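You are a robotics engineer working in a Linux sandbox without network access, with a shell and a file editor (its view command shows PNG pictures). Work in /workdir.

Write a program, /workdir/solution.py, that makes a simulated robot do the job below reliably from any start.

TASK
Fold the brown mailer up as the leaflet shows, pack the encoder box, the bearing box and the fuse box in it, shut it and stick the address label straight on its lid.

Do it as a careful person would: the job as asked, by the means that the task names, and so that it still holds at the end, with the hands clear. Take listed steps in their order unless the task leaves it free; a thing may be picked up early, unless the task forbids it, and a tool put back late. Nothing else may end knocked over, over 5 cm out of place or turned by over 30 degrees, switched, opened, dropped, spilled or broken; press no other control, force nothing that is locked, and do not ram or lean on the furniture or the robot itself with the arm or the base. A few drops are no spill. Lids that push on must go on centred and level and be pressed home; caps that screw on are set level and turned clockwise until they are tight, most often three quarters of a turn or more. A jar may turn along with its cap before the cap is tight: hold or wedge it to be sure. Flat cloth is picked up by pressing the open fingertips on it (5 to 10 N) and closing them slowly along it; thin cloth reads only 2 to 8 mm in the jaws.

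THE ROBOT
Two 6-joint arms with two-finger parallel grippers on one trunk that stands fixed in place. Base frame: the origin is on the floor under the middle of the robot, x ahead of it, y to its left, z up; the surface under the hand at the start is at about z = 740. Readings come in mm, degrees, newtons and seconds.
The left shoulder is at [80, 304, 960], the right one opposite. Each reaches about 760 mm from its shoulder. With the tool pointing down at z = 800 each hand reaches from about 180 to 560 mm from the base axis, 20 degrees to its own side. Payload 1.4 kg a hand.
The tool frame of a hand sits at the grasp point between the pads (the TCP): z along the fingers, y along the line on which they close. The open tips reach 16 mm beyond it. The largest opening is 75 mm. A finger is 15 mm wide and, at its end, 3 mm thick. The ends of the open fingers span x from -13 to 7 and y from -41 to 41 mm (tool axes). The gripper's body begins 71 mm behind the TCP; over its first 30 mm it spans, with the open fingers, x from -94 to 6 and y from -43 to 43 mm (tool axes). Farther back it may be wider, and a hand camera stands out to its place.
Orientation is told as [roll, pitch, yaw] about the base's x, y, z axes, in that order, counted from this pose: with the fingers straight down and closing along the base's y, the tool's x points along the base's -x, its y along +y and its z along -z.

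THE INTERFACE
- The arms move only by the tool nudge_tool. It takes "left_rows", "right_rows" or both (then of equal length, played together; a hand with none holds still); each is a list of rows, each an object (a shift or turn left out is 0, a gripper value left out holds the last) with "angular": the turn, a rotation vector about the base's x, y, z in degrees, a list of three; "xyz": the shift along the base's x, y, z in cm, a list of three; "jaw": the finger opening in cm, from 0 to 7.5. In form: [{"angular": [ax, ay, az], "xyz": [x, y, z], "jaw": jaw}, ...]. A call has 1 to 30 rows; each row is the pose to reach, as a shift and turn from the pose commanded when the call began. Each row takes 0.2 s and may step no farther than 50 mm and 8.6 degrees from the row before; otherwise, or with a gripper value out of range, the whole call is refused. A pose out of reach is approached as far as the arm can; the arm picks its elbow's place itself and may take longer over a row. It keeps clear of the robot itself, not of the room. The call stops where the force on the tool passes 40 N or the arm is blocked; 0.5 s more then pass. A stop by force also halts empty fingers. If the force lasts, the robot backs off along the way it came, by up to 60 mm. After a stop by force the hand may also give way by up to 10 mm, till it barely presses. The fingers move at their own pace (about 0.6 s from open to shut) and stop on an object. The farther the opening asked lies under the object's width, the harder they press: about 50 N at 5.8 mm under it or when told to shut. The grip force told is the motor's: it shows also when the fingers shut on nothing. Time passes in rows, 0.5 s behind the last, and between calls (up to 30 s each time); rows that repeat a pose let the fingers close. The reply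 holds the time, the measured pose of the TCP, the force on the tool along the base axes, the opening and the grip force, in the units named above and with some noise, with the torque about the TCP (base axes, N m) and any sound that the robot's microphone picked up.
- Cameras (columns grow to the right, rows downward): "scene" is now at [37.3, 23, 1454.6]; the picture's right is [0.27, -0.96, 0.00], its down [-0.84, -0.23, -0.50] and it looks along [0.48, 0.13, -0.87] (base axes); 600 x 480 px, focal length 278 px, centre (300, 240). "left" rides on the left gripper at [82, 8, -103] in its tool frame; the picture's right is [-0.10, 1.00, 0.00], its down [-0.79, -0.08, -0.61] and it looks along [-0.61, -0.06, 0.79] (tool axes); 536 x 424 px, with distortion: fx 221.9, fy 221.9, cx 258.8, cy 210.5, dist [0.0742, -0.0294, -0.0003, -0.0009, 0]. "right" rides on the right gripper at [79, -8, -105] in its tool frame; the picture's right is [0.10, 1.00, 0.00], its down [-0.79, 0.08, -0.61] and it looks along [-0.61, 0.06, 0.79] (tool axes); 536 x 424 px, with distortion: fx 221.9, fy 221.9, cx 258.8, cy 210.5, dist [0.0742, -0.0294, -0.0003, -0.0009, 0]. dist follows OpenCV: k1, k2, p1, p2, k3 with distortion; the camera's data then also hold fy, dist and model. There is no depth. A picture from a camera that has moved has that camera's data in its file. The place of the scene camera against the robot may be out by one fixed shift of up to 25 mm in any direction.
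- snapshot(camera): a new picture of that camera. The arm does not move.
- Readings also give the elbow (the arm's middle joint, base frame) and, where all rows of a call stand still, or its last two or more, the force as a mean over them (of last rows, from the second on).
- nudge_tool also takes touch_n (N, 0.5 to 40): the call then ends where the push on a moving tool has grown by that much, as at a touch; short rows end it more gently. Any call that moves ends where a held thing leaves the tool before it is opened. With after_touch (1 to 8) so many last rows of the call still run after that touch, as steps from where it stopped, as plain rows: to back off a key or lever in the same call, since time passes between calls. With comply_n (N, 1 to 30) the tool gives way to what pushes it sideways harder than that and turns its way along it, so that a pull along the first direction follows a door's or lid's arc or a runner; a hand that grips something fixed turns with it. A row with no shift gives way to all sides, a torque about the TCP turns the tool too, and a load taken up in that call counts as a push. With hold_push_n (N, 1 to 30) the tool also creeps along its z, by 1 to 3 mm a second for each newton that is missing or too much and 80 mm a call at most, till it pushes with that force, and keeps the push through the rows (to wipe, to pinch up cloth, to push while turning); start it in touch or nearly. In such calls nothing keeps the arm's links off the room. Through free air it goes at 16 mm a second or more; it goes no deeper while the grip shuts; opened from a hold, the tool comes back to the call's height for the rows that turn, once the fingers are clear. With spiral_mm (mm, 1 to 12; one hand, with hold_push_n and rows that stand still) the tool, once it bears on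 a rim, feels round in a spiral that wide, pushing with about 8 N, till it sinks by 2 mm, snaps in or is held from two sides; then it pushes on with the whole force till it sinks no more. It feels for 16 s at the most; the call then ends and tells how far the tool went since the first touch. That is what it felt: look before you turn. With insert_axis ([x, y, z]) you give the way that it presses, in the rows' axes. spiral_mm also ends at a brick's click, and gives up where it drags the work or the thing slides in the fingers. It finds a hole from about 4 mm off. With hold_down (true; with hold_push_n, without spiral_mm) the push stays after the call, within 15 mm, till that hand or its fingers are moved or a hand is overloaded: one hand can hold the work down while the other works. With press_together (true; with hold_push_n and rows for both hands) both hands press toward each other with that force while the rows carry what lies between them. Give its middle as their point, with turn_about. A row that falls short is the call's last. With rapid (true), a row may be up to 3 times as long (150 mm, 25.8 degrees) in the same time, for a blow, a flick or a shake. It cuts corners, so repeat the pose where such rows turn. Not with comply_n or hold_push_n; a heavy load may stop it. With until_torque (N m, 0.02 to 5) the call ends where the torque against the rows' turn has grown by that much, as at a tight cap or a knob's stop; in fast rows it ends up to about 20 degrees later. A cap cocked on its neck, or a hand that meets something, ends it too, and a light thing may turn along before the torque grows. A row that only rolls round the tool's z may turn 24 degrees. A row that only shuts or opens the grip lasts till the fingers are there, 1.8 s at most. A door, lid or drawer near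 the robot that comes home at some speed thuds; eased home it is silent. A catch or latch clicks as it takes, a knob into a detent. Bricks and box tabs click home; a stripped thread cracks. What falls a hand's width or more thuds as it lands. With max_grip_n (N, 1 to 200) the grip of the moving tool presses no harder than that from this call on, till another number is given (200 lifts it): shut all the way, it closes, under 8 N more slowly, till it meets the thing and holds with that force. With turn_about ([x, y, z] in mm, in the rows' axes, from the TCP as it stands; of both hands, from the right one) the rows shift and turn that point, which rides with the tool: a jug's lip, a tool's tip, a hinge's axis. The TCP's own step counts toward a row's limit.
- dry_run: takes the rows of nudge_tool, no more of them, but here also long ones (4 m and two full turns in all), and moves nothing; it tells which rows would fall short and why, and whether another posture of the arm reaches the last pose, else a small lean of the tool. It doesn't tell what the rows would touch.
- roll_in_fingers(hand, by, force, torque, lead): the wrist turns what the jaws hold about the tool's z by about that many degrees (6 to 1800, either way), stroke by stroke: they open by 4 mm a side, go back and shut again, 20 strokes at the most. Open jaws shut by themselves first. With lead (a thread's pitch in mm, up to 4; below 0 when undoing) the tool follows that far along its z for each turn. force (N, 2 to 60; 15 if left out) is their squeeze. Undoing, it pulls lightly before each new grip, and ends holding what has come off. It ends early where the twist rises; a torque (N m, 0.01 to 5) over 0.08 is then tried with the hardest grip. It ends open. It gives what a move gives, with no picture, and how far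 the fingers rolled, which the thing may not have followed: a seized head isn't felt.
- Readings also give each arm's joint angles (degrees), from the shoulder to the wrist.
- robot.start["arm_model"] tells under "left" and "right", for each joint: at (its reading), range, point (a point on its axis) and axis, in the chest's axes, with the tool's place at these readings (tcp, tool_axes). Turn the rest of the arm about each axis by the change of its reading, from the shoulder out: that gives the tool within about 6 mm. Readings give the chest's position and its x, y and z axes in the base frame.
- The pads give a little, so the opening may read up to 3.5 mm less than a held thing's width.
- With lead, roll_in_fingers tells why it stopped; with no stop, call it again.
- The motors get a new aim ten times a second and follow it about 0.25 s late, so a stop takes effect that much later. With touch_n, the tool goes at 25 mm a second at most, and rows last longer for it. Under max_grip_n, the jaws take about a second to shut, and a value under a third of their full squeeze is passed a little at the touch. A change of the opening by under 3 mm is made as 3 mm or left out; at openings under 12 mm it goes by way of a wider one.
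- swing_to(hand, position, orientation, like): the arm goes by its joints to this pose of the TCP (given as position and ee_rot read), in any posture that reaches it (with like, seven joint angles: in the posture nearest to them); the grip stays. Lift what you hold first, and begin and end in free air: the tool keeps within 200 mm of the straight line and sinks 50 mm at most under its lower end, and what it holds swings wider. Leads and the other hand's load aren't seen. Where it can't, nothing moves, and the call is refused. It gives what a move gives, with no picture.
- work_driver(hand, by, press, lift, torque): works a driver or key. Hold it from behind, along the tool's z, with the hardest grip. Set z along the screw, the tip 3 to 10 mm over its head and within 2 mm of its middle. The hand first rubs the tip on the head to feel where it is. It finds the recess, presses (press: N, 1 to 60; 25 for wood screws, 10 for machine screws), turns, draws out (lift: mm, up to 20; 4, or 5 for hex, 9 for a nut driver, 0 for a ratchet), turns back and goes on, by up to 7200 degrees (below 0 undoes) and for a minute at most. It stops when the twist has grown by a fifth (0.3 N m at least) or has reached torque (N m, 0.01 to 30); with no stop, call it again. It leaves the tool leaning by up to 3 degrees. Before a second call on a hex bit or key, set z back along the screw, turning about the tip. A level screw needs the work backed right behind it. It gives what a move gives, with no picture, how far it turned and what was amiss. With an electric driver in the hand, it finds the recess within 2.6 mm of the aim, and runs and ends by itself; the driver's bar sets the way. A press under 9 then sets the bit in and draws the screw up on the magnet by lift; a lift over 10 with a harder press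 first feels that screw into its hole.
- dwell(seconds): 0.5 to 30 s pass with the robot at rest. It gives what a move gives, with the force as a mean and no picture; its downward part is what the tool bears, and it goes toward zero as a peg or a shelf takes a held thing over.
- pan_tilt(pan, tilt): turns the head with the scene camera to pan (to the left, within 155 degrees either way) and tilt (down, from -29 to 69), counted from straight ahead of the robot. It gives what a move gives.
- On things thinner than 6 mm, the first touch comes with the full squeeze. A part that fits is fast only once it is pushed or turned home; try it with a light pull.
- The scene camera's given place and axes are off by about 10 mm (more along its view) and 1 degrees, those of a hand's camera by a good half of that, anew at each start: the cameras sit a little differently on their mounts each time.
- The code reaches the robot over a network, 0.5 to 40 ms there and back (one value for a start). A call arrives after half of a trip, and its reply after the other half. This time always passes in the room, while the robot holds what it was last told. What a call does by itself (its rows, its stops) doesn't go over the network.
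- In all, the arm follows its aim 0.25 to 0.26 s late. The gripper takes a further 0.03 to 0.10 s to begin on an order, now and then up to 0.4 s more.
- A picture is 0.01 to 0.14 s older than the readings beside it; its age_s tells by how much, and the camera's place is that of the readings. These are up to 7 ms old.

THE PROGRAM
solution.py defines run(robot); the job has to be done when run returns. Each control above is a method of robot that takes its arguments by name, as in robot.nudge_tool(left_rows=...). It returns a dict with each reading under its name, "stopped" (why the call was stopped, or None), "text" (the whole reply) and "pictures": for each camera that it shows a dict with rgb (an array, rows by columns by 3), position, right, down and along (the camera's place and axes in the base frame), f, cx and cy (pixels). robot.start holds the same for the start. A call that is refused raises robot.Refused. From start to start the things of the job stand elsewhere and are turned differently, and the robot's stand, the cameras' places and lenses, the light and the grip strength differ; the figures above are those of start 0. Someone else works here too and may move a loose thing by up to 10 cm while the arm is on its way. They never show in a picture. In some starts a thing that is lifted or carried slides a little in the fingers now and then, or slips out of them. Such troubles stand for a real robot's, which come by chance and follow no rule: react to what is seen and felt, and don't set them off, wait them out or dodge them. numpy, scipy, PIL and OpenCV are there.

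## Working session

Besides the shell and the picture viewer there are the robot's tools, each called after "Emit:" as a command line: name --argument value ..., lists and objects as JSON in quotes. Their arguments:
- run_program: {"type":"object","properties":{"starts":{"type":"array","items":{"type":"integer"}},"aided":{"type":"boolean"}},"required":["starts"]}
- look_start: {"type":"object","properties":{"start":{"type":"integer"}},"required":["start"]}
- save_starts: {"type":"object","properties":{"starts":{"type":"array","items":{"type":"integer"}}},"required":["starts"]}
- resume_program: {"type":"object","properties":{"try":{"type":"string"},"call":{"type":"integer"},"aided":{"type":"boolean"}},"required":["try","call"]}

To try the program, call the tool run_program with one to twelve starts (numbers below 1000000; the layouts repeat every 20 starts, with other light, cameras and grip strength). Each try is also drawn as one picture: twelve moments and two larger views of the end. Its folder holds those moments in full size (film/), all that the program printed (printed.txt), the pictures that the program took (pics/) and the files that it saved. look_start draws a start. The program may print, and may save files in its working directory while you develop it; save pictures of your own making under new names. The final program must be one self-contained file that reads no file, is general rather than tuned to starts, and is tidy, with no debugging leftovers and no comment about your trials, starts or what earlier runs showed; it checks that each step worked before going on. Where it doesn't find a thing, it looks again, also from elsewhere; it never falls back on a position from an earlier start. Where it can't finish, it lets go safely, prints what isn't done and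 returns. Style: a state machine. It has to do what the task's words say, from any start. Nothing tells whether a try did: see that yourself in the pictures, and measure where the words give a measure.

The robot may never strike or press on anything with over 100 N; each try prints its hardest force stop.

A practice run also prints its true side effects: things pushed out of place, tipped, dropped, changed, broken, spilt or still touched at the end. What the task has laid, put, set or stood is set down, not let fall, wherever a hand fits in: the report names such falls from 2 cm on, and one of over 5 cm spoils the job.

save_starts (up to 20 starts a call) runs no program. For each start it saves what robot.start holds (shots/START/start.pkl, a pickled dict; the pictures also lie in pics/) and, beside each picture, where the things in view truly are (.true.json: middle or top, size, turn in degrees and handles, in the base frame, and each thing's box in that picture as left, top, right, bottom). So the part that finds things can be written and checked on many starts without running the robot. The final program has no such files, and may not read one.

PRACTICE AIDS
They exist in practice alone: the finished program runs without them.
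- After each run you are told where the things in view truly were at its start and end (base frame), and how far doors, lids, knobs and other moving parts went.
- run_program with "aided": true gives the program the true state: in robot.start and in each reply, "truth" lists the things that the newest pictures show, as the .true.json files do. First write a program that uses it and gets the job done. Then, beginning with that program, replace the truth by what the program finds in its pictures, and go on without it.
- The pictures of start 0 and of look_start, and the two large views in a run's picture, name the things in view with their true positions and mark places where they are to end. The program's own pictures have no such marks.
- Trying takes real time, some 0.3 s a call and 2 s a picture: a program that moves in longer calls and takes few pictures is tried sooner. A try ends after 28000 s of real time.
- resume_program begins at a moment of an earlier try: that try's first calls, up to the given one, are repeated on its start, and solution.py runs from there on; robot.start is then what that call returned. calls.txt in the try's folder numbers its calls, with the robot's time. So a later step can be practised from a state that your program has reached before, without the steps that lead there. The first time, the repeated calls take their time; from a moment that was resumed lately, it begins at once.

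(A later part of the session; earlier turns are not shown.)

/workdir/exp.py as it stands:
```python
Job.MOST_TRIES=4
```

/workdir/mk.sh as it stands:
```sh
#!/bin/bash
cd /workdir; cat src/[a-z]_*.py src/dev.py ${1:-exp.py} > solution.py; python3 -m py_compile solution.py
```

```bash
cd /workdir && ./mk.sh exp.py && cat src/f_work.py
```

```text
# ------------------------------------------------------- working on the card

TIP = np.array([1.0, 0, 16])        # the middle of the fingers' ends
OUTER, INNER = 1, -1
CRACKED, EAR_TURNED = 7, 38         # the least angles at which a cracked flap and a folded ear rest
CREASE = 0.6                        # N mm with which each millimetre of a crease resists


def ray(angle):
    """The direction of a flap that is bent by this angle, as (inward, up)."""
    return np.array([-cosd(angle), sind(angle)])


def blend(keys, rows):
    """Rows of numbers that lead evenly from each key to the next."""
    keys = np.array(keys, float)
    return [a + (b - a) * (i + 1) / rows for a, b in zip(keys, keys[1:]) for i in range(rows)]


class Bench:
    """One hand's work across a crease of the mailer, told as (inward, up) from a point on the crease.

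    The fingers close in that plane. The hand is the one whose camera then faces the robot."""

    def __init__(self, rig, mailer, hinge, out, camera_side, tilt=0.0):
        self.rig, self.origin, self.tilt = rig, mailer.pose([*hinge, -CARD / 2]), tilt
        self.axes = np.array([-mailer.pose.R @ out, Z])
        self.camera_side = mailer.pose.R @ camera_side
        self.arm, self.other = (rig.left, rig.right)[::1 if np.cross(out, camera_side)[2] > 0 else -1]

    def hand(self, at, lean, width=0.0, pad=OUTER):
        """The tool's pose with one pad's end at a point and the hand's top leaning outward."""
        R = tool_axes(np.array([sind(lean), -cosd(lean)]) @ self.axes, self.camera_side) @ turn(-Y * self.tilt)
        middle = np.asarray(at) + pad * width / 2 * np.array([cosd(lean), sind(lean)])
        return Pose(self.origin + middle @ self.axes - R @ TIP, R)

    def pad(self, pad):
        """Where one pad's end is now."""
        pose = self.arm.pose
        across = self.axes @ pose.R[:, 1]
        return self.axes @ (pose(TIP) - self.origin) - pad * self.arm.width / 2 * across * np.sign(across[0])

    def step(self, at, lean, width=0.0, pad=OUTER, jaw=None, push=(0, 0)):
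        return Step(self.hand(at, lean, width, pad), jaw, np.asarray(push, float) @ self.axes)

    def play(self, steps, settle=1, **options):
        return self.rig.play({self.arm: steps}, settle, **options)

    def enter(self, step, drop=30, jaw=0):
        above = step.pose.shifted(Z * drop)
        self.rig.reach(self.arm, above, jaw)
        self.play(line(above, step.pose, mm=12))

    def lead(self, keys, rows=3):
        """Moves the inner pad from key to key; the keys are (inward, up, lean, opening)."""
        for pair in zip(keys, keys[1:]):
            self.play([self.step((inward, up), lean, width, INNER, width) for inward, up, lean, width in blend(pair, rows)])

    def rise(self, height=40):
        self.play(line(self.arm.goal, self.arm.goal.shifted(Z * height), mm=20), 0)

    def hold(self, inward, lean, aside=0.0, force=18):
        """The other hand presses the card down with its closed fingers, leaning away."""
        pose = self.hand((inward, CARD / 2), -lean).shifted(self.camera_side * aside)
        press(self.rig, self.other, pose(TIP), pose.R, force)

    def let_go(self):
        let_go(self.rig, self.other)

    def crack(self, length, width, tilt=42, force=22):
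        """Breaks a flat crease: one pad takes the flap's edge, the other presses inside the crease, the hand tips inward."""
        table = -CARD / 2
        outer = lambda gap, lean=7, up=0, **how: self.step((-length - gap, table + up), lean, width, **how)
        self.enter(outer(8, up=12), jaw=width)
        self.play(line(self.arm.goal, outer(8).pose, mm=5) + [outer(8, push=(0, -3))]
                  + [outer(gap, push=(2.5, -2.5)) for gap in (4, 0, -3, -4)])
        gap = -length - self.pad(OUTER)[0]
        self.play([outer(gap, lean, push=(0, -force * k)) for lean, k in ((5, 0.15), (3, 0.2), (2.3, 0.35), (2.3, 0.5))])
        at = np.array([self.pad(INNER)[0], CARD / 2])
        inner = lambda lean, width, k, jaw=None, off=(0, 0): self.step(at + off, lean, width, INNER, jaw, (0, -force * k))
        self.play([inner(2.3, width, 0.7, width - 4), inner(1.3, width - 1, 1), inner(0.3, width - 1, 1),
                   inner(-0.7, width - 2, 1, width - 11)], 2, max_grip_n=8)
        at[0], held = self.pad(INNER)[0], self.arm.width
        self.play([inner(-lean, held, 1) for lean in np.linspace(3, tilt, round(tilt / 3.5))])
        loose = min(self.arm.width + 3.5, 75)
        self.play([inner(-tilt, self.arm.width, 0.35)], 0)
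        self.play([inner(-tilt, loose, 0.2, loose), inner(-tilt, loose, 0, off=(0, 2)), inner(-tilt, loose, 0, off=(-2, 6))]
                  + [inner(-tilt + 4 * i, loose, 0, off=(-2 - 2 * i, 6 + 13 * i)) for i in (1, 2, 3)], 0, max_grip_n=200)

    def behind(self, angle, radius, lean, push=0.0, base=(0, 0)):
        """The closed fingers' ends on the back of a flap."""
        at = base + ray(angle) * radius - ray(angle + 90) * (CARD / 2 + 3)
        return self.step(np.maximum(at, [-999, 2.5]), lean, jaw=0, push=ray(angle + 90) * push)

    def sweep(self, keys, crease, rows=5):
        """Turns a cracked flap with the closed fingers; the keys are (angle, radius, lean)."""
        self.enter(self.behind(*keys[0]))
        rows = np.array([keys[0]] + blend(keys, rows))
        self.play([self.behind(*row, 1.2 * CREASE * crease / row[1] * (row[0] > last[0])) for last, row in zip(rows, rows[1:])])


def bench_for(rig, mailer, flap):
    """The bench at a flap's crease, the flap's length and the opening that spans it."""
    kind, s = flap if isinstance(flap, tuple) else (flap, 1)
    hinge, out, camera_side, length, width = {
        "inner": ((s * INNER_HINGE, -24), s * X, s * Y, 71.3, 74),
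        "tuck": ((-15, TUCK_HINGE), Y, -X, 65.9, 70),
        "wall": ((-30, s * HALF_DEPTH), s * Y, -X, 72.5, 75)}[kind]
    return Bench(rig, mailer, hinge, out, camera_side), length, width


def crack(rig, mailer, flap):
    bench, length, width = bench_for(rig, mailer, flap)
    bench.arm = rig.left
    bench.crack(length, width, 27 if "inner" in flap else 42)


def raise_back(rig, mailer):
    """Gets under the cracked tuck flap and lifts the lid by it, which bends the back wall's crease."""
    bench = Bench(rig, mailer, (-15, HALF_DEPTH), Y, -X)
    bench.hold(74, 42)
    bench.sweep([(0, 245, 40), (0, 204, 40), (20, 209, 40), (50, 209, 42), (80, 185, 42), (105, 130, 40), (131, 105, 36)], 170)
    bench.play([bench.behind(*row) for row in blend([(131, 105, 36), (90, 130, 42), (58, 190, 42), (48, 240, 42)], 3)], 0)
    bench.let_go()


def raise_front(rig, mailer, top=116):
    bench = bench_for(rig, mailer, ("wall", -1))[0]
    bench.hold(48, 18)
    bench.sweep([(0, 90, 40), (0, 60, 40), (45, 58, 42), (85, 56, 42), (top, 56, 36)], 170)
    bench.play([bench.behind(*row) for row in blend([(top, 56, 36), (80, 58, 42), (45, 66, 42), (35, 90, 42)], 3)], 0)
    bench.rise()
    bench.let_go()


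def side_bench(rig, mailer, s, aside=0.0):
    return Bench(rig, mailer, (s * HALF_LENGTH, aside), s * X, s * Y)


def ear_path(mailer, s, e, rise, radius):
    """The steps that bring the closed fingers behind an ear, turn it inward and take them away again.

    The wall rises by so many degrees under the push. At the back the hand ducks under the lid's wing."""
    ear, wall = ("ear", s, e), ("wall", e)
    outward, behind_wall = mailer.pose.R @ (s * X), mailer.pose.R @ (e * Y)

    def behind(angle, gap=0.0, load=1.0):
        lean = 41 + np.interp(angle, (10, 55), (0, 9)) * (e > 0)
        R = tool_axes(-sind(lean) * outward - cosd(lean) * Z, Z)
        risen = load * rise * np.interp(angle, (0, 15, 65, 112), (0, 1, 1, 0.25))
        frame = mailer.bent({wall: mailer[wall] + risen, ear: angle}).frame(ear)
        normal = frame.R[:, 2]
        gap += CARD + np.abs(normal @ R[:, :2]) @ [8, 3]
        at = frame([s * (EAR_HINGE + radius), e * (HALF_DEPTH + 38), -gap])
        return Step(Pose(at - R @ TIP, R), 0, 2 * load * min(angle / 15, 1) * normal)

    start = behind(0).pose.shifted(24 * behind_wall + 2 * outward)
    beside = start.shifted(40 * outward + 25 * Z)
    off = behind(50, 6, 0.3).pose
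    return ([Step(beside)] + line(beside, start, mm=15),
            line(start, behind(0).pose, mm=10) + [behind(angle) for angle in (4, 8, 12, 16, 20, *np.linspace(25, 110, 13))],
            [behind(angle, load=0.5) for angle in (95, 78, 60)] + line(off, off.shifted(45 * outward + 25 * Z), mm=18))


def fold_ear(rig, mailer, s, e):
    """Pokes an ear of the leaning front or back wall inward from behind, again if the fingers slid in to its crease.

    The wall gives way until it meets the other hand's finger or, later, until its other ear meets the finished side."""
    rise = np.clip((76 if s < 0 else 55) - mailer["wall", e], 3, 24) * (1, 0.5)[rig.attempt % 2]
    for farther in (0, 2, 4):
        entry, push, back = ear_path(mailer, s, e, rise, (30, 30, 27)[rig.attempt % 3] + farther)
        rig.reach(rig.left, entry[0].pose, 0)
        rig.play({rig.left: entry[1:]}, 1)
        for part in (push[:8], push[8:14]):
            rig.play({rig.left: part})
        rig.play({rig.left: push[14:]}, 1)
        lag = np.linalg.norm(rig.left.pose.p - push[-1].pose.p)
        rig.play({rig.left: back})
        if lag < 11:
            break


def curl_side(bench):
    """Lifts a side by its cracked inner wall, then pushes it over just behind its top, which breaks that crease too.

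    The finger slides toward the top only while the side is slack: under load it would fold the inner wall alone."""
    def behind(outer, top, inner, radius, width=0.0, force=0.0):
        angle = outer + top + inner
        normal = ray(angle + 90)
        at = WALL * ray(outer) + 7 * ray(outer + top) + radius * ray(angle) - normal * (1.5 + 3 * abs(sind(angle + 43)))
        return bench.step(np.maximum(at, [-999, 1.5]), 43, width, INNER, width, normal * force)

    lift = [(0, 0, 0, 88, 0, 0), (0, 0, 0, 60, 0, 0), (15, 4, 15, 58, 0, 0.4), (42, 6, 19, 58, 0, 0.5), (74, 8, 22, 59, 0, 0.6)]
    deeper = [lift[-1], (44, 0, 10, 55, 0, 0), (46, 0, 10, 19, 0, 0)]
    over = [deeper[-1], (66, 3, 13, 19, 20, 0.3), (87, 5, 17, 20, 46, 0.5), (99, 9, 22, 22, 48, 0.5)]
    bench.enter(behind(*lift[0]))
    for keys in (lift, deeper, over):
        bench.play([behind(*row) for row in blend(keys, 4)])
    bench.lead([(24, 92, 43, 48), (39, 78, 35, 54), (36, 62, 20, 48)])


def regain_side(bench, outer):
    """Takes a side that is already curled over between the open fingers."""
    def behind(angle, radius, lean, width):
        return bench.step(ray(angle) * radius - ray(angle + 90) * 4, lean, width, jaw=width)

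    keys = [(outer - 4, 55, 43, 75), (75, 52, 35, 66)]
    start = behind(*keys[0]).pose
    bench.rig.reach(bench.arm, start.shifted(-45 * start.R[:, 2]), 75)
    bench.play(line(bench.arm.goal, start, mm=12) + [behind(*row) for row in blend(keys, 6)])
    bench.lead([(*bench.pad(INNER), 35, 66), (36, 62, 20, 48)], 5)


def seat_tab(bench):
    """Pinches the doubled wall near its foot until its tab stands over the slot, and strokes it down till it clicks."""
    on = lambda up, width, push=0, inward=-1.5: bench.step((inward, up), 0, width, jaw=width, push=(0, -push))
    bench.lead([(36, 62, 20, 48), (37, 45, 8, 46), (41, 26, 0, 47), (43, 11, 0, 48)])
    for _ in range(3):
        bench.play([on(11, width, 0, inward) for width, inward in blend([(48, -5), (16, -1.5)], 7)] + [on(15, 16), on(19, 16)])
        if bench.arm.width < 19:
            break
        bench.play([on(up, 48, 0, -5) for up in (19, 19, 19, 15, 11, 11)])
    clicks = bench.rig.clicks
    for width in (9, 10, 8, 9, 7, 9):
        clicked = bench.rig.clicks > clicks
        bench.play([on(up, width, push) for up, push in ((19, 1), (16, 2), (13, 3), (9, 4), (6, 5))], 2)
        bench.play([on(up, 16) for up in (10, 14, 19)])
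        if clicked:
            break
    bench.play([on(up, 30) for up in (19, 30, 50, 70, 100)], 0)


def wall_grip(s, camera_side, along=0.0):
    """The tool's pose, in the mailer's frame, with the fingers on either side of a locked side wall."""
    R = tool_axes(-Z, camera_side * Y)
    return Pose([s * (HALF_LENGTH - 3), along, 45] - R @ TIP, R)


def take_wall(rig, arm, pose, push=0.0):
    rig.reach(arm, pose.shifted(45 * Z), 40)
    rig.play({arm: line(arm.goal, pose, mm=14) + [Step(pose, 20), Step(pose, 14)]})
    rig.play({arm: [Step(pose, 0)]}, 2, max_grip_n=25)
    rig.expect(arm, 0.5, 14)
    if push:
        rig.play({arm: [Step(arm.pose, push=-Z * push)]}, 1)


def leave_wall(rig, arm):
    pose = arm.pose
    rig.play({arm: [Step(pose)] + [Step(pose, 34)] * 2 + line(pose, pose.shifted(45 * Z), mm=18)}, max_grip_n=200)


@contextlib.contextmanager
def holding_for_side(rig, mailer, s, astride=False):
    """The right hand holds the mailer while the left works on a side: by the finished side or, before that, by the floor.

    Set astride the floor, the open fingers also keep the front and back walls from rising too far."""
    if s > 0:
        take_wall(rig, rig.right, mailer.pose * wall_grip(-s, 1, -20), 8)
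    elif astride:
        press(rig, rig.right, mailer.pose([50, 0, 0]), leaning(mailer, 0, 25, X), 18, 70, 75)
    else:
        side_bench(rig, mailer, s).hold(158, 25, aside=33)
    yield
    if s > 0:
        leave_wall(rig, rig.right)
    else:
        let_go(rig, rig.right, 70 if astride else 30)


def prepare_side(rig, mailer, s, anew=False):
    """Turns a side's ears in and cracks the crease of its inner wall, as far as that is still to do."""
    with holding_for_side(rig, mailer, s, True):
        for e in (-1, 1):
            if anew or mailer["ear", s, e] < EAR_TURNED:
                fold_ear(rig, mailer, s, e)
        if mailer["inner", s] < CRACKED:
            crack(rig, mailer, ("inner", s))


def roll_side(rig, mailer, s):
    """Rolls a side over its ears and locks it. If it has failed to rise before, an ear was in its way."""
    bench = side_bench(rig, mailer, s, 5 * s)
    if rig.attempt and mailer["outer", s] < 25 and mailer["top", s] + mailer["inner", s] < 70:
        prepare_side(rig, mailer, s, anew=True)
    with holding_for_side(rig, mailer, s):
        if mailer["top", s] + mailer["inner", s] > 70:
            regain_side(bench, mailer["outer", s])
        else:
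            curl_side(bench)
        seat_tab(bench)


def leaning(mailer, back, right=0.0, camera_side=-X):
    """Tool axes with the hand's top leaning toward the mailer's back and its right."""
    return mailer.pose.R @ tool_axes(-np.array([np.tan(np.radians(right)), np.tan(np.radians(back)), 1]), camera_side)


def touch(frame, point, R, face=-1, gap=0.0, push=0.0):
    """The step that brings the closed fingers' ends onto a panel's outer (-1) or inner (1) face."""
    gap += CARD / 2 + np.abs(frame.R[:, 2] @ R[:, :2]) @ [8, 3]
    return Step(Pose(frame([*point, face * gap - CARD / 2]) - R @ TIP, R), 0, -face * push * frame.R[:, 2])
< truncated lines 304-331 >
...0, 1), on(1, 90)]}, 1)
    let_go(rig, right, 30)
    rig.reach(right, on(-1, mailer["wall", -1] - 10, radius=95).pose, 0)
    rig.go(right, on(-1, mailer["wall", -1] - 5).pose, mm=12)
    rig.play({right: [on(-1, a, 2) for a in np.linspace(mailer["wall", -1], 78, 6)]}, 1)
    rig.play({arm: [on(e, angle, push) for push in (3, 5, 7, 8.5, 10)] for arm, e, angle in ((left, 1, 90), (right, -1, 85))}, 2)
    rig.play({arm: [on(e, 90, gap=gap) for gap in (0, 12, 30, 50)] for arm, e in ((left, 1), (right, -1))})


def front_grip(s, lean=18.0, aside=30.0):
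    """The tool's pose, in the mailer's frame, with the fingers on either side of the upright front wall near one end."""
    R = tool_axes([-s * sind(lean), 0, -cosd(lean)], s * X)
    return Pose([s * aside, -HALF_DEPTH, 50] - R @ TIP, R)


def fold_wing(rig, mailer, s):
    """Folds a wing of the upright lid right over, so that it springs back no farther than square."""
    arm = rig.right if s > 0 else rig.left

    def behind(angle, give, radius, back, out, gap, push):
        frame = mailer.bent({"lid": mailer["lid"] + give, ("wing", s): angle}).frame(("wing", s))
        return touch(frame, (s * (WING_HINGE + radius), LID_HINGE + 48), leaning(mailer, back, s * out, -s * X), gap=gap, push=push)

    over = [(0, 0, 48, 6, 40, 20, 0), (0, 0, 48, 6, 40, 0, 0), (25, 8, 49, 4, 42, 0, 1.8), (65, 5, 49, 0, 44, 0, 1.8),
            (105, -2, 48, -8, 47, 0, 1.3), (145, -6, 45, -21, 50, 0, 1.2), (176, -14, 42, -28, 50, 0, 1.7)]
    back = [(140, -4, 46, -15, 49, 0, 0), (80, 0, 48, 0, 45, 8, 0)]
    start = behind(*over[0]).pose
    take_wall(rig, rig.other(arm), mailer.pose * front_grip(-s), 2)
    rig.reach(arm, start.shifted(-30 * start.R[:, 2]), 0)
    rig.go(arm, start, mm=15)
    rig.play({arm: [behind(*row) for row in blend(over, 4)]}, 6)
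    rig.play({arm: [behind(*row) for row in blend(over[-1:] + back, 4)]})
    rig.go(arm, arm.goal.shifted(-35 * arm.goal.R[:, 2]))
    leave_wall(rig, rig.other(arm))


def open_lid(rig, mailer, most=-80):
    """Hooks the tuck flap from the side and bends the lid back."""
    def hook(angle, gap=0.0, push=0.0):
        frame = mailer.bent({"lid": angle, "tuck": mailer["tuck"] + max(angle - mailer["lid"], -25) / 5}).frame("tuck")
        R = leaning(mailer, np.interp(angle, (-60, 0), (0, -12)), np.interp(angle, (-60, 0), (-25, -44)))
        return touch(frame, (-55, TUCK_HINGE + 32), R, 1, gap, push)

    start = hook(mailer["lid"], 20).pose
    take_wall(rig, rig.right, mailer.pose * front_grip(1), 2)
    rig.reach(rig.left, start.shifted(-50 * start.R[:, 2]), 0)
    rig.play({rig.left: line(rig.left.goal, start, mm=15) + [hook(a, push=1) for a in np.linspace(mailer["lid"], most, 14)]}, 1)
    rig.play({rig.left: [hook(a) for a in np.linspace(most, -30, 6)]})
    rig.go(rig.left, rig.left.goal.shifted(40 * Z))
    leave_wall(rig, rig.right)


def bend_tuck(rig, mailer, lid=-108, most=122):
    """Takes the tuck flap by its edge and leads it down behind the box, which bends both its crease and the lid's."""
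    def on(lid, tuck, width, beyond=0.0):
        frame = mailer.bent({"lid": lid, "tuck": tuck}).frame("tuck")
        R = frame.R @ tool_axes([sind(35), -cosd(35), 0], -X)
        return Step(Pose(frame([-35, TUCK_HINGE + 40, -CARD / 2]) - R @ (TIP + Z * beyond), R), width)

    start = mailer["lid"], mailer["tuck"]
    take_wall(rig, rig.right, mailer.pose * front_grip(1, 30, 38), 2)
    rig.reach(rig.left, on(*start, 50, 45).pose, 50)
    rig.play({rig.left: line(rig.left.goal, on(*start, 50).pose, mm=15) + [on(*start, 14)] * 2})
    rig.play({rig.left: [on(*start, 0)]}, 2, max_grip_n=20)
    rig.play({rig.left: [on(*row, 0) for row in blend([start, (lid, most)], 14)]}, 1)
    rig.wait(10)
    rest = 0.6 * (lid + 15), 0.6 * (most - 15)
    rig.play({rig.left: [on(*row, 0) for row in blend([(lid, most), rest], 8)]})
    rig.play({rig.left: [on(*rest, 40)] * 2 + line(on(*rest, 40).pose, on(*rest, 40, 45).pose, mm=20)}, max_grip_n=200)
    leave_wall(rig, rig.right)


def ease_wing(rig, mailer, s, to=91):
    """Pushes a wing that stands too far in back out; from that side it hardly springs."""
    def on(angle, gap=0.0, push=0.0):
        frame = mailer.bent({("wing", s): angle}).frame(("wing", s))
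        return touch(frame, (s * (WING_HINGE + 48), LID_HINGE + 50), leaning(mailer, -10, 15 * s), 1, gap, push)

    arm, angle = rig.left, mailer["wing", s]
    rig.reach(arm, on(angle, 15).pose.shifted(40 * Z), 0)
    rig.go(arm, on(angle, 15).pose, mm=15)
    rig.play({arm: [on(angle, 5)] + [on(a, push=0.6) for a in np.linspace(angle, to, 4)]}, 2)
    rig.play({arm: [on(angle, 8)] + line(on(angle, 8).pose, on(angle, 8).pose.shifted(40 * Z))})


def shut(rig, mailer):
    """Closes the lid with the fingers astride it and the tuck flap, which they keep bent till it is behind the front wall."""
    bench = Bench(rig, mailer, (0, HALF_DEPTH), Y, -X, 28)
    ridge = lambda lid: np.array([0, WALL]) + (TUCK_HINGE - LID_HINGE) * ray(90 + lid)
    on_lid = lambda lid: ridge(lid) - 36 * ray(90 + lid) + CARD / 2 * ray(lid)

    def astride(lid, tuck, push=0.0, alone=1, gap=0.0):
        on_tuck = ridge(lid) + 40 * ray(90 + lid + tuck) + (CARD / 2 + gap) * ray(lid + tuck)
        span = on_tuck - on_lid(lid)
        lean = min(np.degrees(np.arctan2(span[1], span[0])), np.interp(lid, (-60, -10), (20, 36)))
        width = min(np.linalg.norm(span) + 25 * alone, 70)
        return bench.step(on_tuck, lean, width, INNER, width, push * ray(180 + lid + tuck * alone))

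    def atop(lid, push, lean, width):
        return bench.step(on_lid(lid), lean, width, OUTER, width, push * ray(180 + lid))

    def follow(keys, step, rows):
        for pair in zip(keys, keys[1:]):
            bench.play([step(*row) for row in blend(pair, rows)])

    start, upright = (mailer["lid"], mailer["tuck"], 0, 1), (15, 124, 0, 0)
    rig.reach(bench.arm, astride(*start, 20).pose, astride(*start).jaw)
    bench.play([astride(*start, 20), astride(*start, 10)])
    follow([start, (-35, 74, 1.5, 1), (-20, 90, 2.5, 1), (-12, 108, 3, 1), (-8, 120, 3.5, 1), (-4, 124, 0.3, 0), upright], astride, 4)
    slid = rig.glance(Guess(mailer.bent({"lid": 8, "tuck": 126}), {"lid": 8, "tuck": 5}), shift=7)
    if slid:
        rig.mailer, bench = slid, Bench(rig, slid, (0, HALF_DEPTH), Y, -X, 28)
    follow([upright, (36, 124, 0, 0), (48, 124, 0.3, 0), (60, 122, 0.5, 0)], astride, 4)
    follow([(60, 0.5, -26, 42), (63, 2, -20, 50), (67, 2.5, -10, 62), (74, 2.5, 0, 74), (84, 3, 0, 74), (90, 4, 0, 74)], atop, 3)
    bench.play([atop(90, 8, 0, 74)], 2)
    bench.rise(60)


def press_lid(rig, mailer):
    """Presses the lid home near its front edge, where the tuck flap locks."""
    def on(angle, gap=0.0, push=0.0):
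        return touch(mailer.bent({"lid": angle}).frame("lid"), (0, TUCK_HINGE - 20), leaning(mailer, 25, -10), -1, gap, push)

    rig.reach(rig.left, on(mailer["lid"], 35).pose, 0)
    rig.play({rig.left: [on(mailer["lid"], gap) for gap in (25, 15, 7)] + [on(a, push=2) for a in np.linspace(mailer["lid"], 91, 4)]})
    rig.play({rig.left: [on(91, push=push) for push in (4, 6, 8, 10)]}, 2)
    let_go(rig, rig.left, 40)


def lift_lid(rig, mailer, most=-80):
    """Gets under a tuck flap that has missed the front wall and bends the lid back by it, for another go."""
    bench = Bench(rig, mailer, (15, HALF_DEPTH), Y, X)
    edge = (TUCK_HINGE - LID_HINGE) * ray(90) + 66 * ray(90 + mailer["tuck"])
    radius, ahead = np.linalg.norm(edge) - 20, np.degrees(np.arctan2(*edge))
    under = lambda lid, push=0.0: bench.step([0, WALL] + radius * ray(90 + lid + ahead), -42, jaw=0, push=push * ray(lid + ahead))
    start = under(min(mailer["lid"] + 20, 86 - ahead)).pose
    press(rig, rig.left, mailer.pose([5 - HALF_LENGTH, -32, WALL]), leaning(mailer, 0, -35, -Y), 6)
    rig.reach(bench.arm, start.shifted(-45 * start.R[:, 2]), 0)
    bench.play(line(bench.arm.goal, start, mm=12) + [under(lid, 0.8) for lid in np.linspace(mailer["lid"] + 10, most - 8, 20)])
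    bench.play([under(lid) for lid in np.linspace(most, -20, 6)])
    rig.go(bench.arm, bench.arm.goal.shifted(-50 * start.R[:, 2]))
    let_go(rig, rig.left)


# ------------------------------------------------- the boxes and the label

STACK = np.array([0.0, 3, 0])                   # where the boxes go in the mailer
LID_TOP, LABEL_AT = WALL - 1, (20.0, -2.0)


def box_grip(lean, height):
    """The tool's pose, in a box's frame, across its width with the hand's top leaning toward the camera's side."""
    R = tool_axes([sind(lean), 0, -cosd(lean)], -X)
    return Pose(Z * height - R @ TIP, R)


def take_box(rig, box, pose):
    arm, width = rig.left, box.size[1]
    rig.go(arm, pose.shifted(24 * Z), settle=1, mm=10, jaw=75)
    rig.go(arm, pose, settle=1, mm=4)
    rig.play({arm: [Step(pose, width + 6)] * 2})
    rig.play({arm: [Step(pose, 0)]}, 3, max_grip_n=15)
    rig.expect(arm, width - 6, width + 3)
    arm.load = pose.inv()(box.pose(np.mgrid[-1:1:5j, -1:1:3j, 0:2:2j].reshape(3, -1).T * box.size / 2))
    rig.go(arm, pose.shifted(40 * Z), mm=15)


def pull_box(rig, box):
    """Slides a box that no grip reaches a little way toward the middle of the left hand's range."""
    arm, way = rig.left, unit([440 - box.place[0], 280 - box.place[1], 0])
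    heading = np.degrees(np.arctan2(*(box.pose.p - arm.link.root)[1::-1]))
    poses = [Pose(box.pose([along, 0, box.size[2]]), facing(heading + aside, tilt)) * Pose(-TIP)
             for along in (-15, 0, 15) for aside in (-40, 0, 40) for tilt in (-25, 0, 25, 40)]
    pose = max(poses, key=arm.spare)
    press(rig, arm, pose(TIP), pose.R, 5)
    rig.play({arm: line(arm.goal, arm.goal.shifted(55 * way), mm=10, push=3 * way - 5 * Z)}, 1)
    let_go(rig, arm)


def topple_box(rig, box):
    """Lays a box that stands on its side flat again by a push high on the face that bears its sticker."""
    arm = rig.left
    heading = np.degrees(np.arctan2(*(box.pose.p - arm.link.root)[1::-1]))
    at = lambda off, R: Pose(box.pose([0, off, 0.8 * box.size[2]]), R) * Pose(-TIP)
    R = max((facing(heading + aside, tilt) for aside in (-40, 0, 40) for tilt in (0, 12, -12, 25)),
            key=lambda R: min(arm.spare(at(40, R)), arm.spare(at(-20, R)), 6))
    rig.reach(arm, at(40, R).shifted(35 * Z), 0)
    rig.play({arm: line(arm.goal, at(40, R), mm=12) + line(at(40, R), at(-20, R), mm=5)}, 1)
    let_go(rig, arm, 50)


def leave_box(rig, pose, width, room, height):
    """Lowers the box that the left hand holds to a pose, opens by so much room and rises."""
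    arm = rig.left
    rig.expect(arm, width - 6, width + 3)
    rig.play({arm: line(arm.goal, pose.shifted(Z * 20), mm=15) + line(pose.shifted(Z * 20), pose, mm=5)}, 2)
    rig.expect_at(arm, pose, 16)
    arm.load = np.zeros((0, 3))
    rig.play({arm: [Step(pose, min(width + room, 75))] * 2 + line(pose, pose.shifted(Z * height), mm=12)}, max_grip_n=200)


def pack(rig, mailer, grip, width, level):
    """Takes the held box over the left wall and sets it on the stack; at the floor the walls keep the hand a little short."""
    pose = mailer.pose * Pose(STACK + Z * (level - 1 if level else 8)) * grip
    above = mailer.pose * Pose(STACK + Z * 100) * grip
    beside = above.shifted(mailer.pose.R @ [-190, -20, 5])
    rig.reach(rig.left, beside.shifted(-65 * Z))
    rig.play({rig.left: line(rig.left.goal, beside, mm=30) + line(beside, above, mm=30)}, 1)
    leave_box(rig, pose, width, 5, above.p[2] - pose.p[2])
    rig.go(rig.left, beside)


def label_grip(tilt, camera_side):
    """The tool's pose, in the label's frame, with the fingers on either face of its free end."""
    R = tool_axes([0, sind(tilt), -cosd(tilt)], camera_side * X)
    return Pose([0, -21, 1] - R @ TIP, R)


def feel_level(rig, arm, point, R):
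    """The height at which the closed fingers meet a level face near a point, and so stop following their command."""
    pose = Pose(point - R @ TIP, R)
    rig.reach(arm, pose.shifted(40 * Z), 0)
    rig.go(arm, pose.shifted(16 * Z), settle=1, mm=8)
    heights = [arm.pose(TIP)[2]]
    while len(heights) < 5 or heights[-5] - heights[-1] > 4:
        if arm.goal.p[2] < pose.p[2] - 36:
            raise Trouble("the fingers feel nothing")
        rig.go(arm, arm.goal.shifted(-4 * Z), settle=1)
        heights.append(arm.pose(TIP)[2])
    let_go(rig, arm)
    return heights[-3] - np.abs(R[2, :2]) @ [8, 3]


def held_label(camera_side):
    """Where the label should be, in the axes of the tool that holds it; its weight bends it a little."""
    R = label_grip(48, camera_side).R.T @ turn(-X * 45)
    return Pose(TIP + R @ [0, 21, 0], R)


def take_label(rig, label, camera_side):
    arm, pose = rig.right, label.pose * label_grip(40, camera_side)
    rig.reach(arm, pose.shifted(-40 * pose.R[:, 2]), 44)
    rig.go(arm, pose, mm=10, settle=1)
    rig.play({arm: [Step(pose, width) for width in (24, 12, 0)]}, 3)
    arm.load = held_label(camera_side)(Block(LABEL, (0, 0, 0), 0).corners)
    rig.go(arm, pose.shifted(label.pose.R @ [0, -20, 60]), mm=8, settle=1)


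def over_lid(mailer, camera_side, v=-4, up=65, width=0.0):
    """The tool's pose with the lower finger's end over the label's place on the lid."""
    R = mailer.pose.R @ label_grip(48, camera_side).R
    tips = [LABEL_AT[0], LABEL_AT[1] + v + cosd(48) * width / 2, LID_TOP + up + sind(48) * width / 2]
    return Pose(mailer.pose(tips) - R @ TIP, R)


def lay_label(rig, mailer, camera_side, mend=Pose()):
    """Sets the label's far end on the lid and lays it down; the left hand holds it there while the right one slips off.

    The mending pose, in the tool's axes, makes up for how the label really sits in the fingers."""
    arm, at = rig.right, lambda *where: over_lid(mailer, camera_side, *where) * mend
    rig.reach(arm, at(), settle=1)
    for angle in (45, 40, 34, 26, 16, 6):
        rig.go(arm, at(36 - 57 * cosd(angle), 57 * sind(angle)), settle=1, mm=4)
    arm.load = np.zeros((0, 3))
    press(rig, rig.left, mailer.pose([LABEL_AT[0], LABEL_AT[1] + 17, LID_TOP]), leaning(mailer, 18, -25), 5)
    rig.play({arm: [Step(at(-21, 6, width), width) for width in (5, 10, 14)]}, 2)
    rig.go(arm, at(-66, 6, 14), mm=4)
    rig.go(arm, arm.goal.shifted(Z * 40))
    let_go(rig, rig.left)


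def smooth_label(rig, mailer, middle=LABEL_AT):
    """Presses the label on, spot by spot."""
    R = leaning(mailer, 25, -10)
    spots = [(0, 0), (0, -22), (-17, -25), (17, -25), (17, 0), (-17, 0), (-17, 25), (0, 25), (17, 25)]
    poses = [Pose(mailer.pose([*np.add(middle, spot), LID_TOP + 3]) - R @ TIP, R) for spot in spots]
    rig.reach(rig.left, poses[0].shifted(30 * Z), 0)
    for pose in poses:
        at = lambda up, push=0.0: Step(pose.shifted(Z * up), push=-Z * push)
        rig.play({rig.left: [at(14), at(14), at(8), at(3), at(-1)]})
        rig.play({rig.left: [at(-1, 1.5), at(-1, 3), at(-1, 4.5), at(-1, 4.5), at(-1, 2), at(3), at(14)]})
    rig.go(rig.left, poses[-1].shifted(40 * Z))
```

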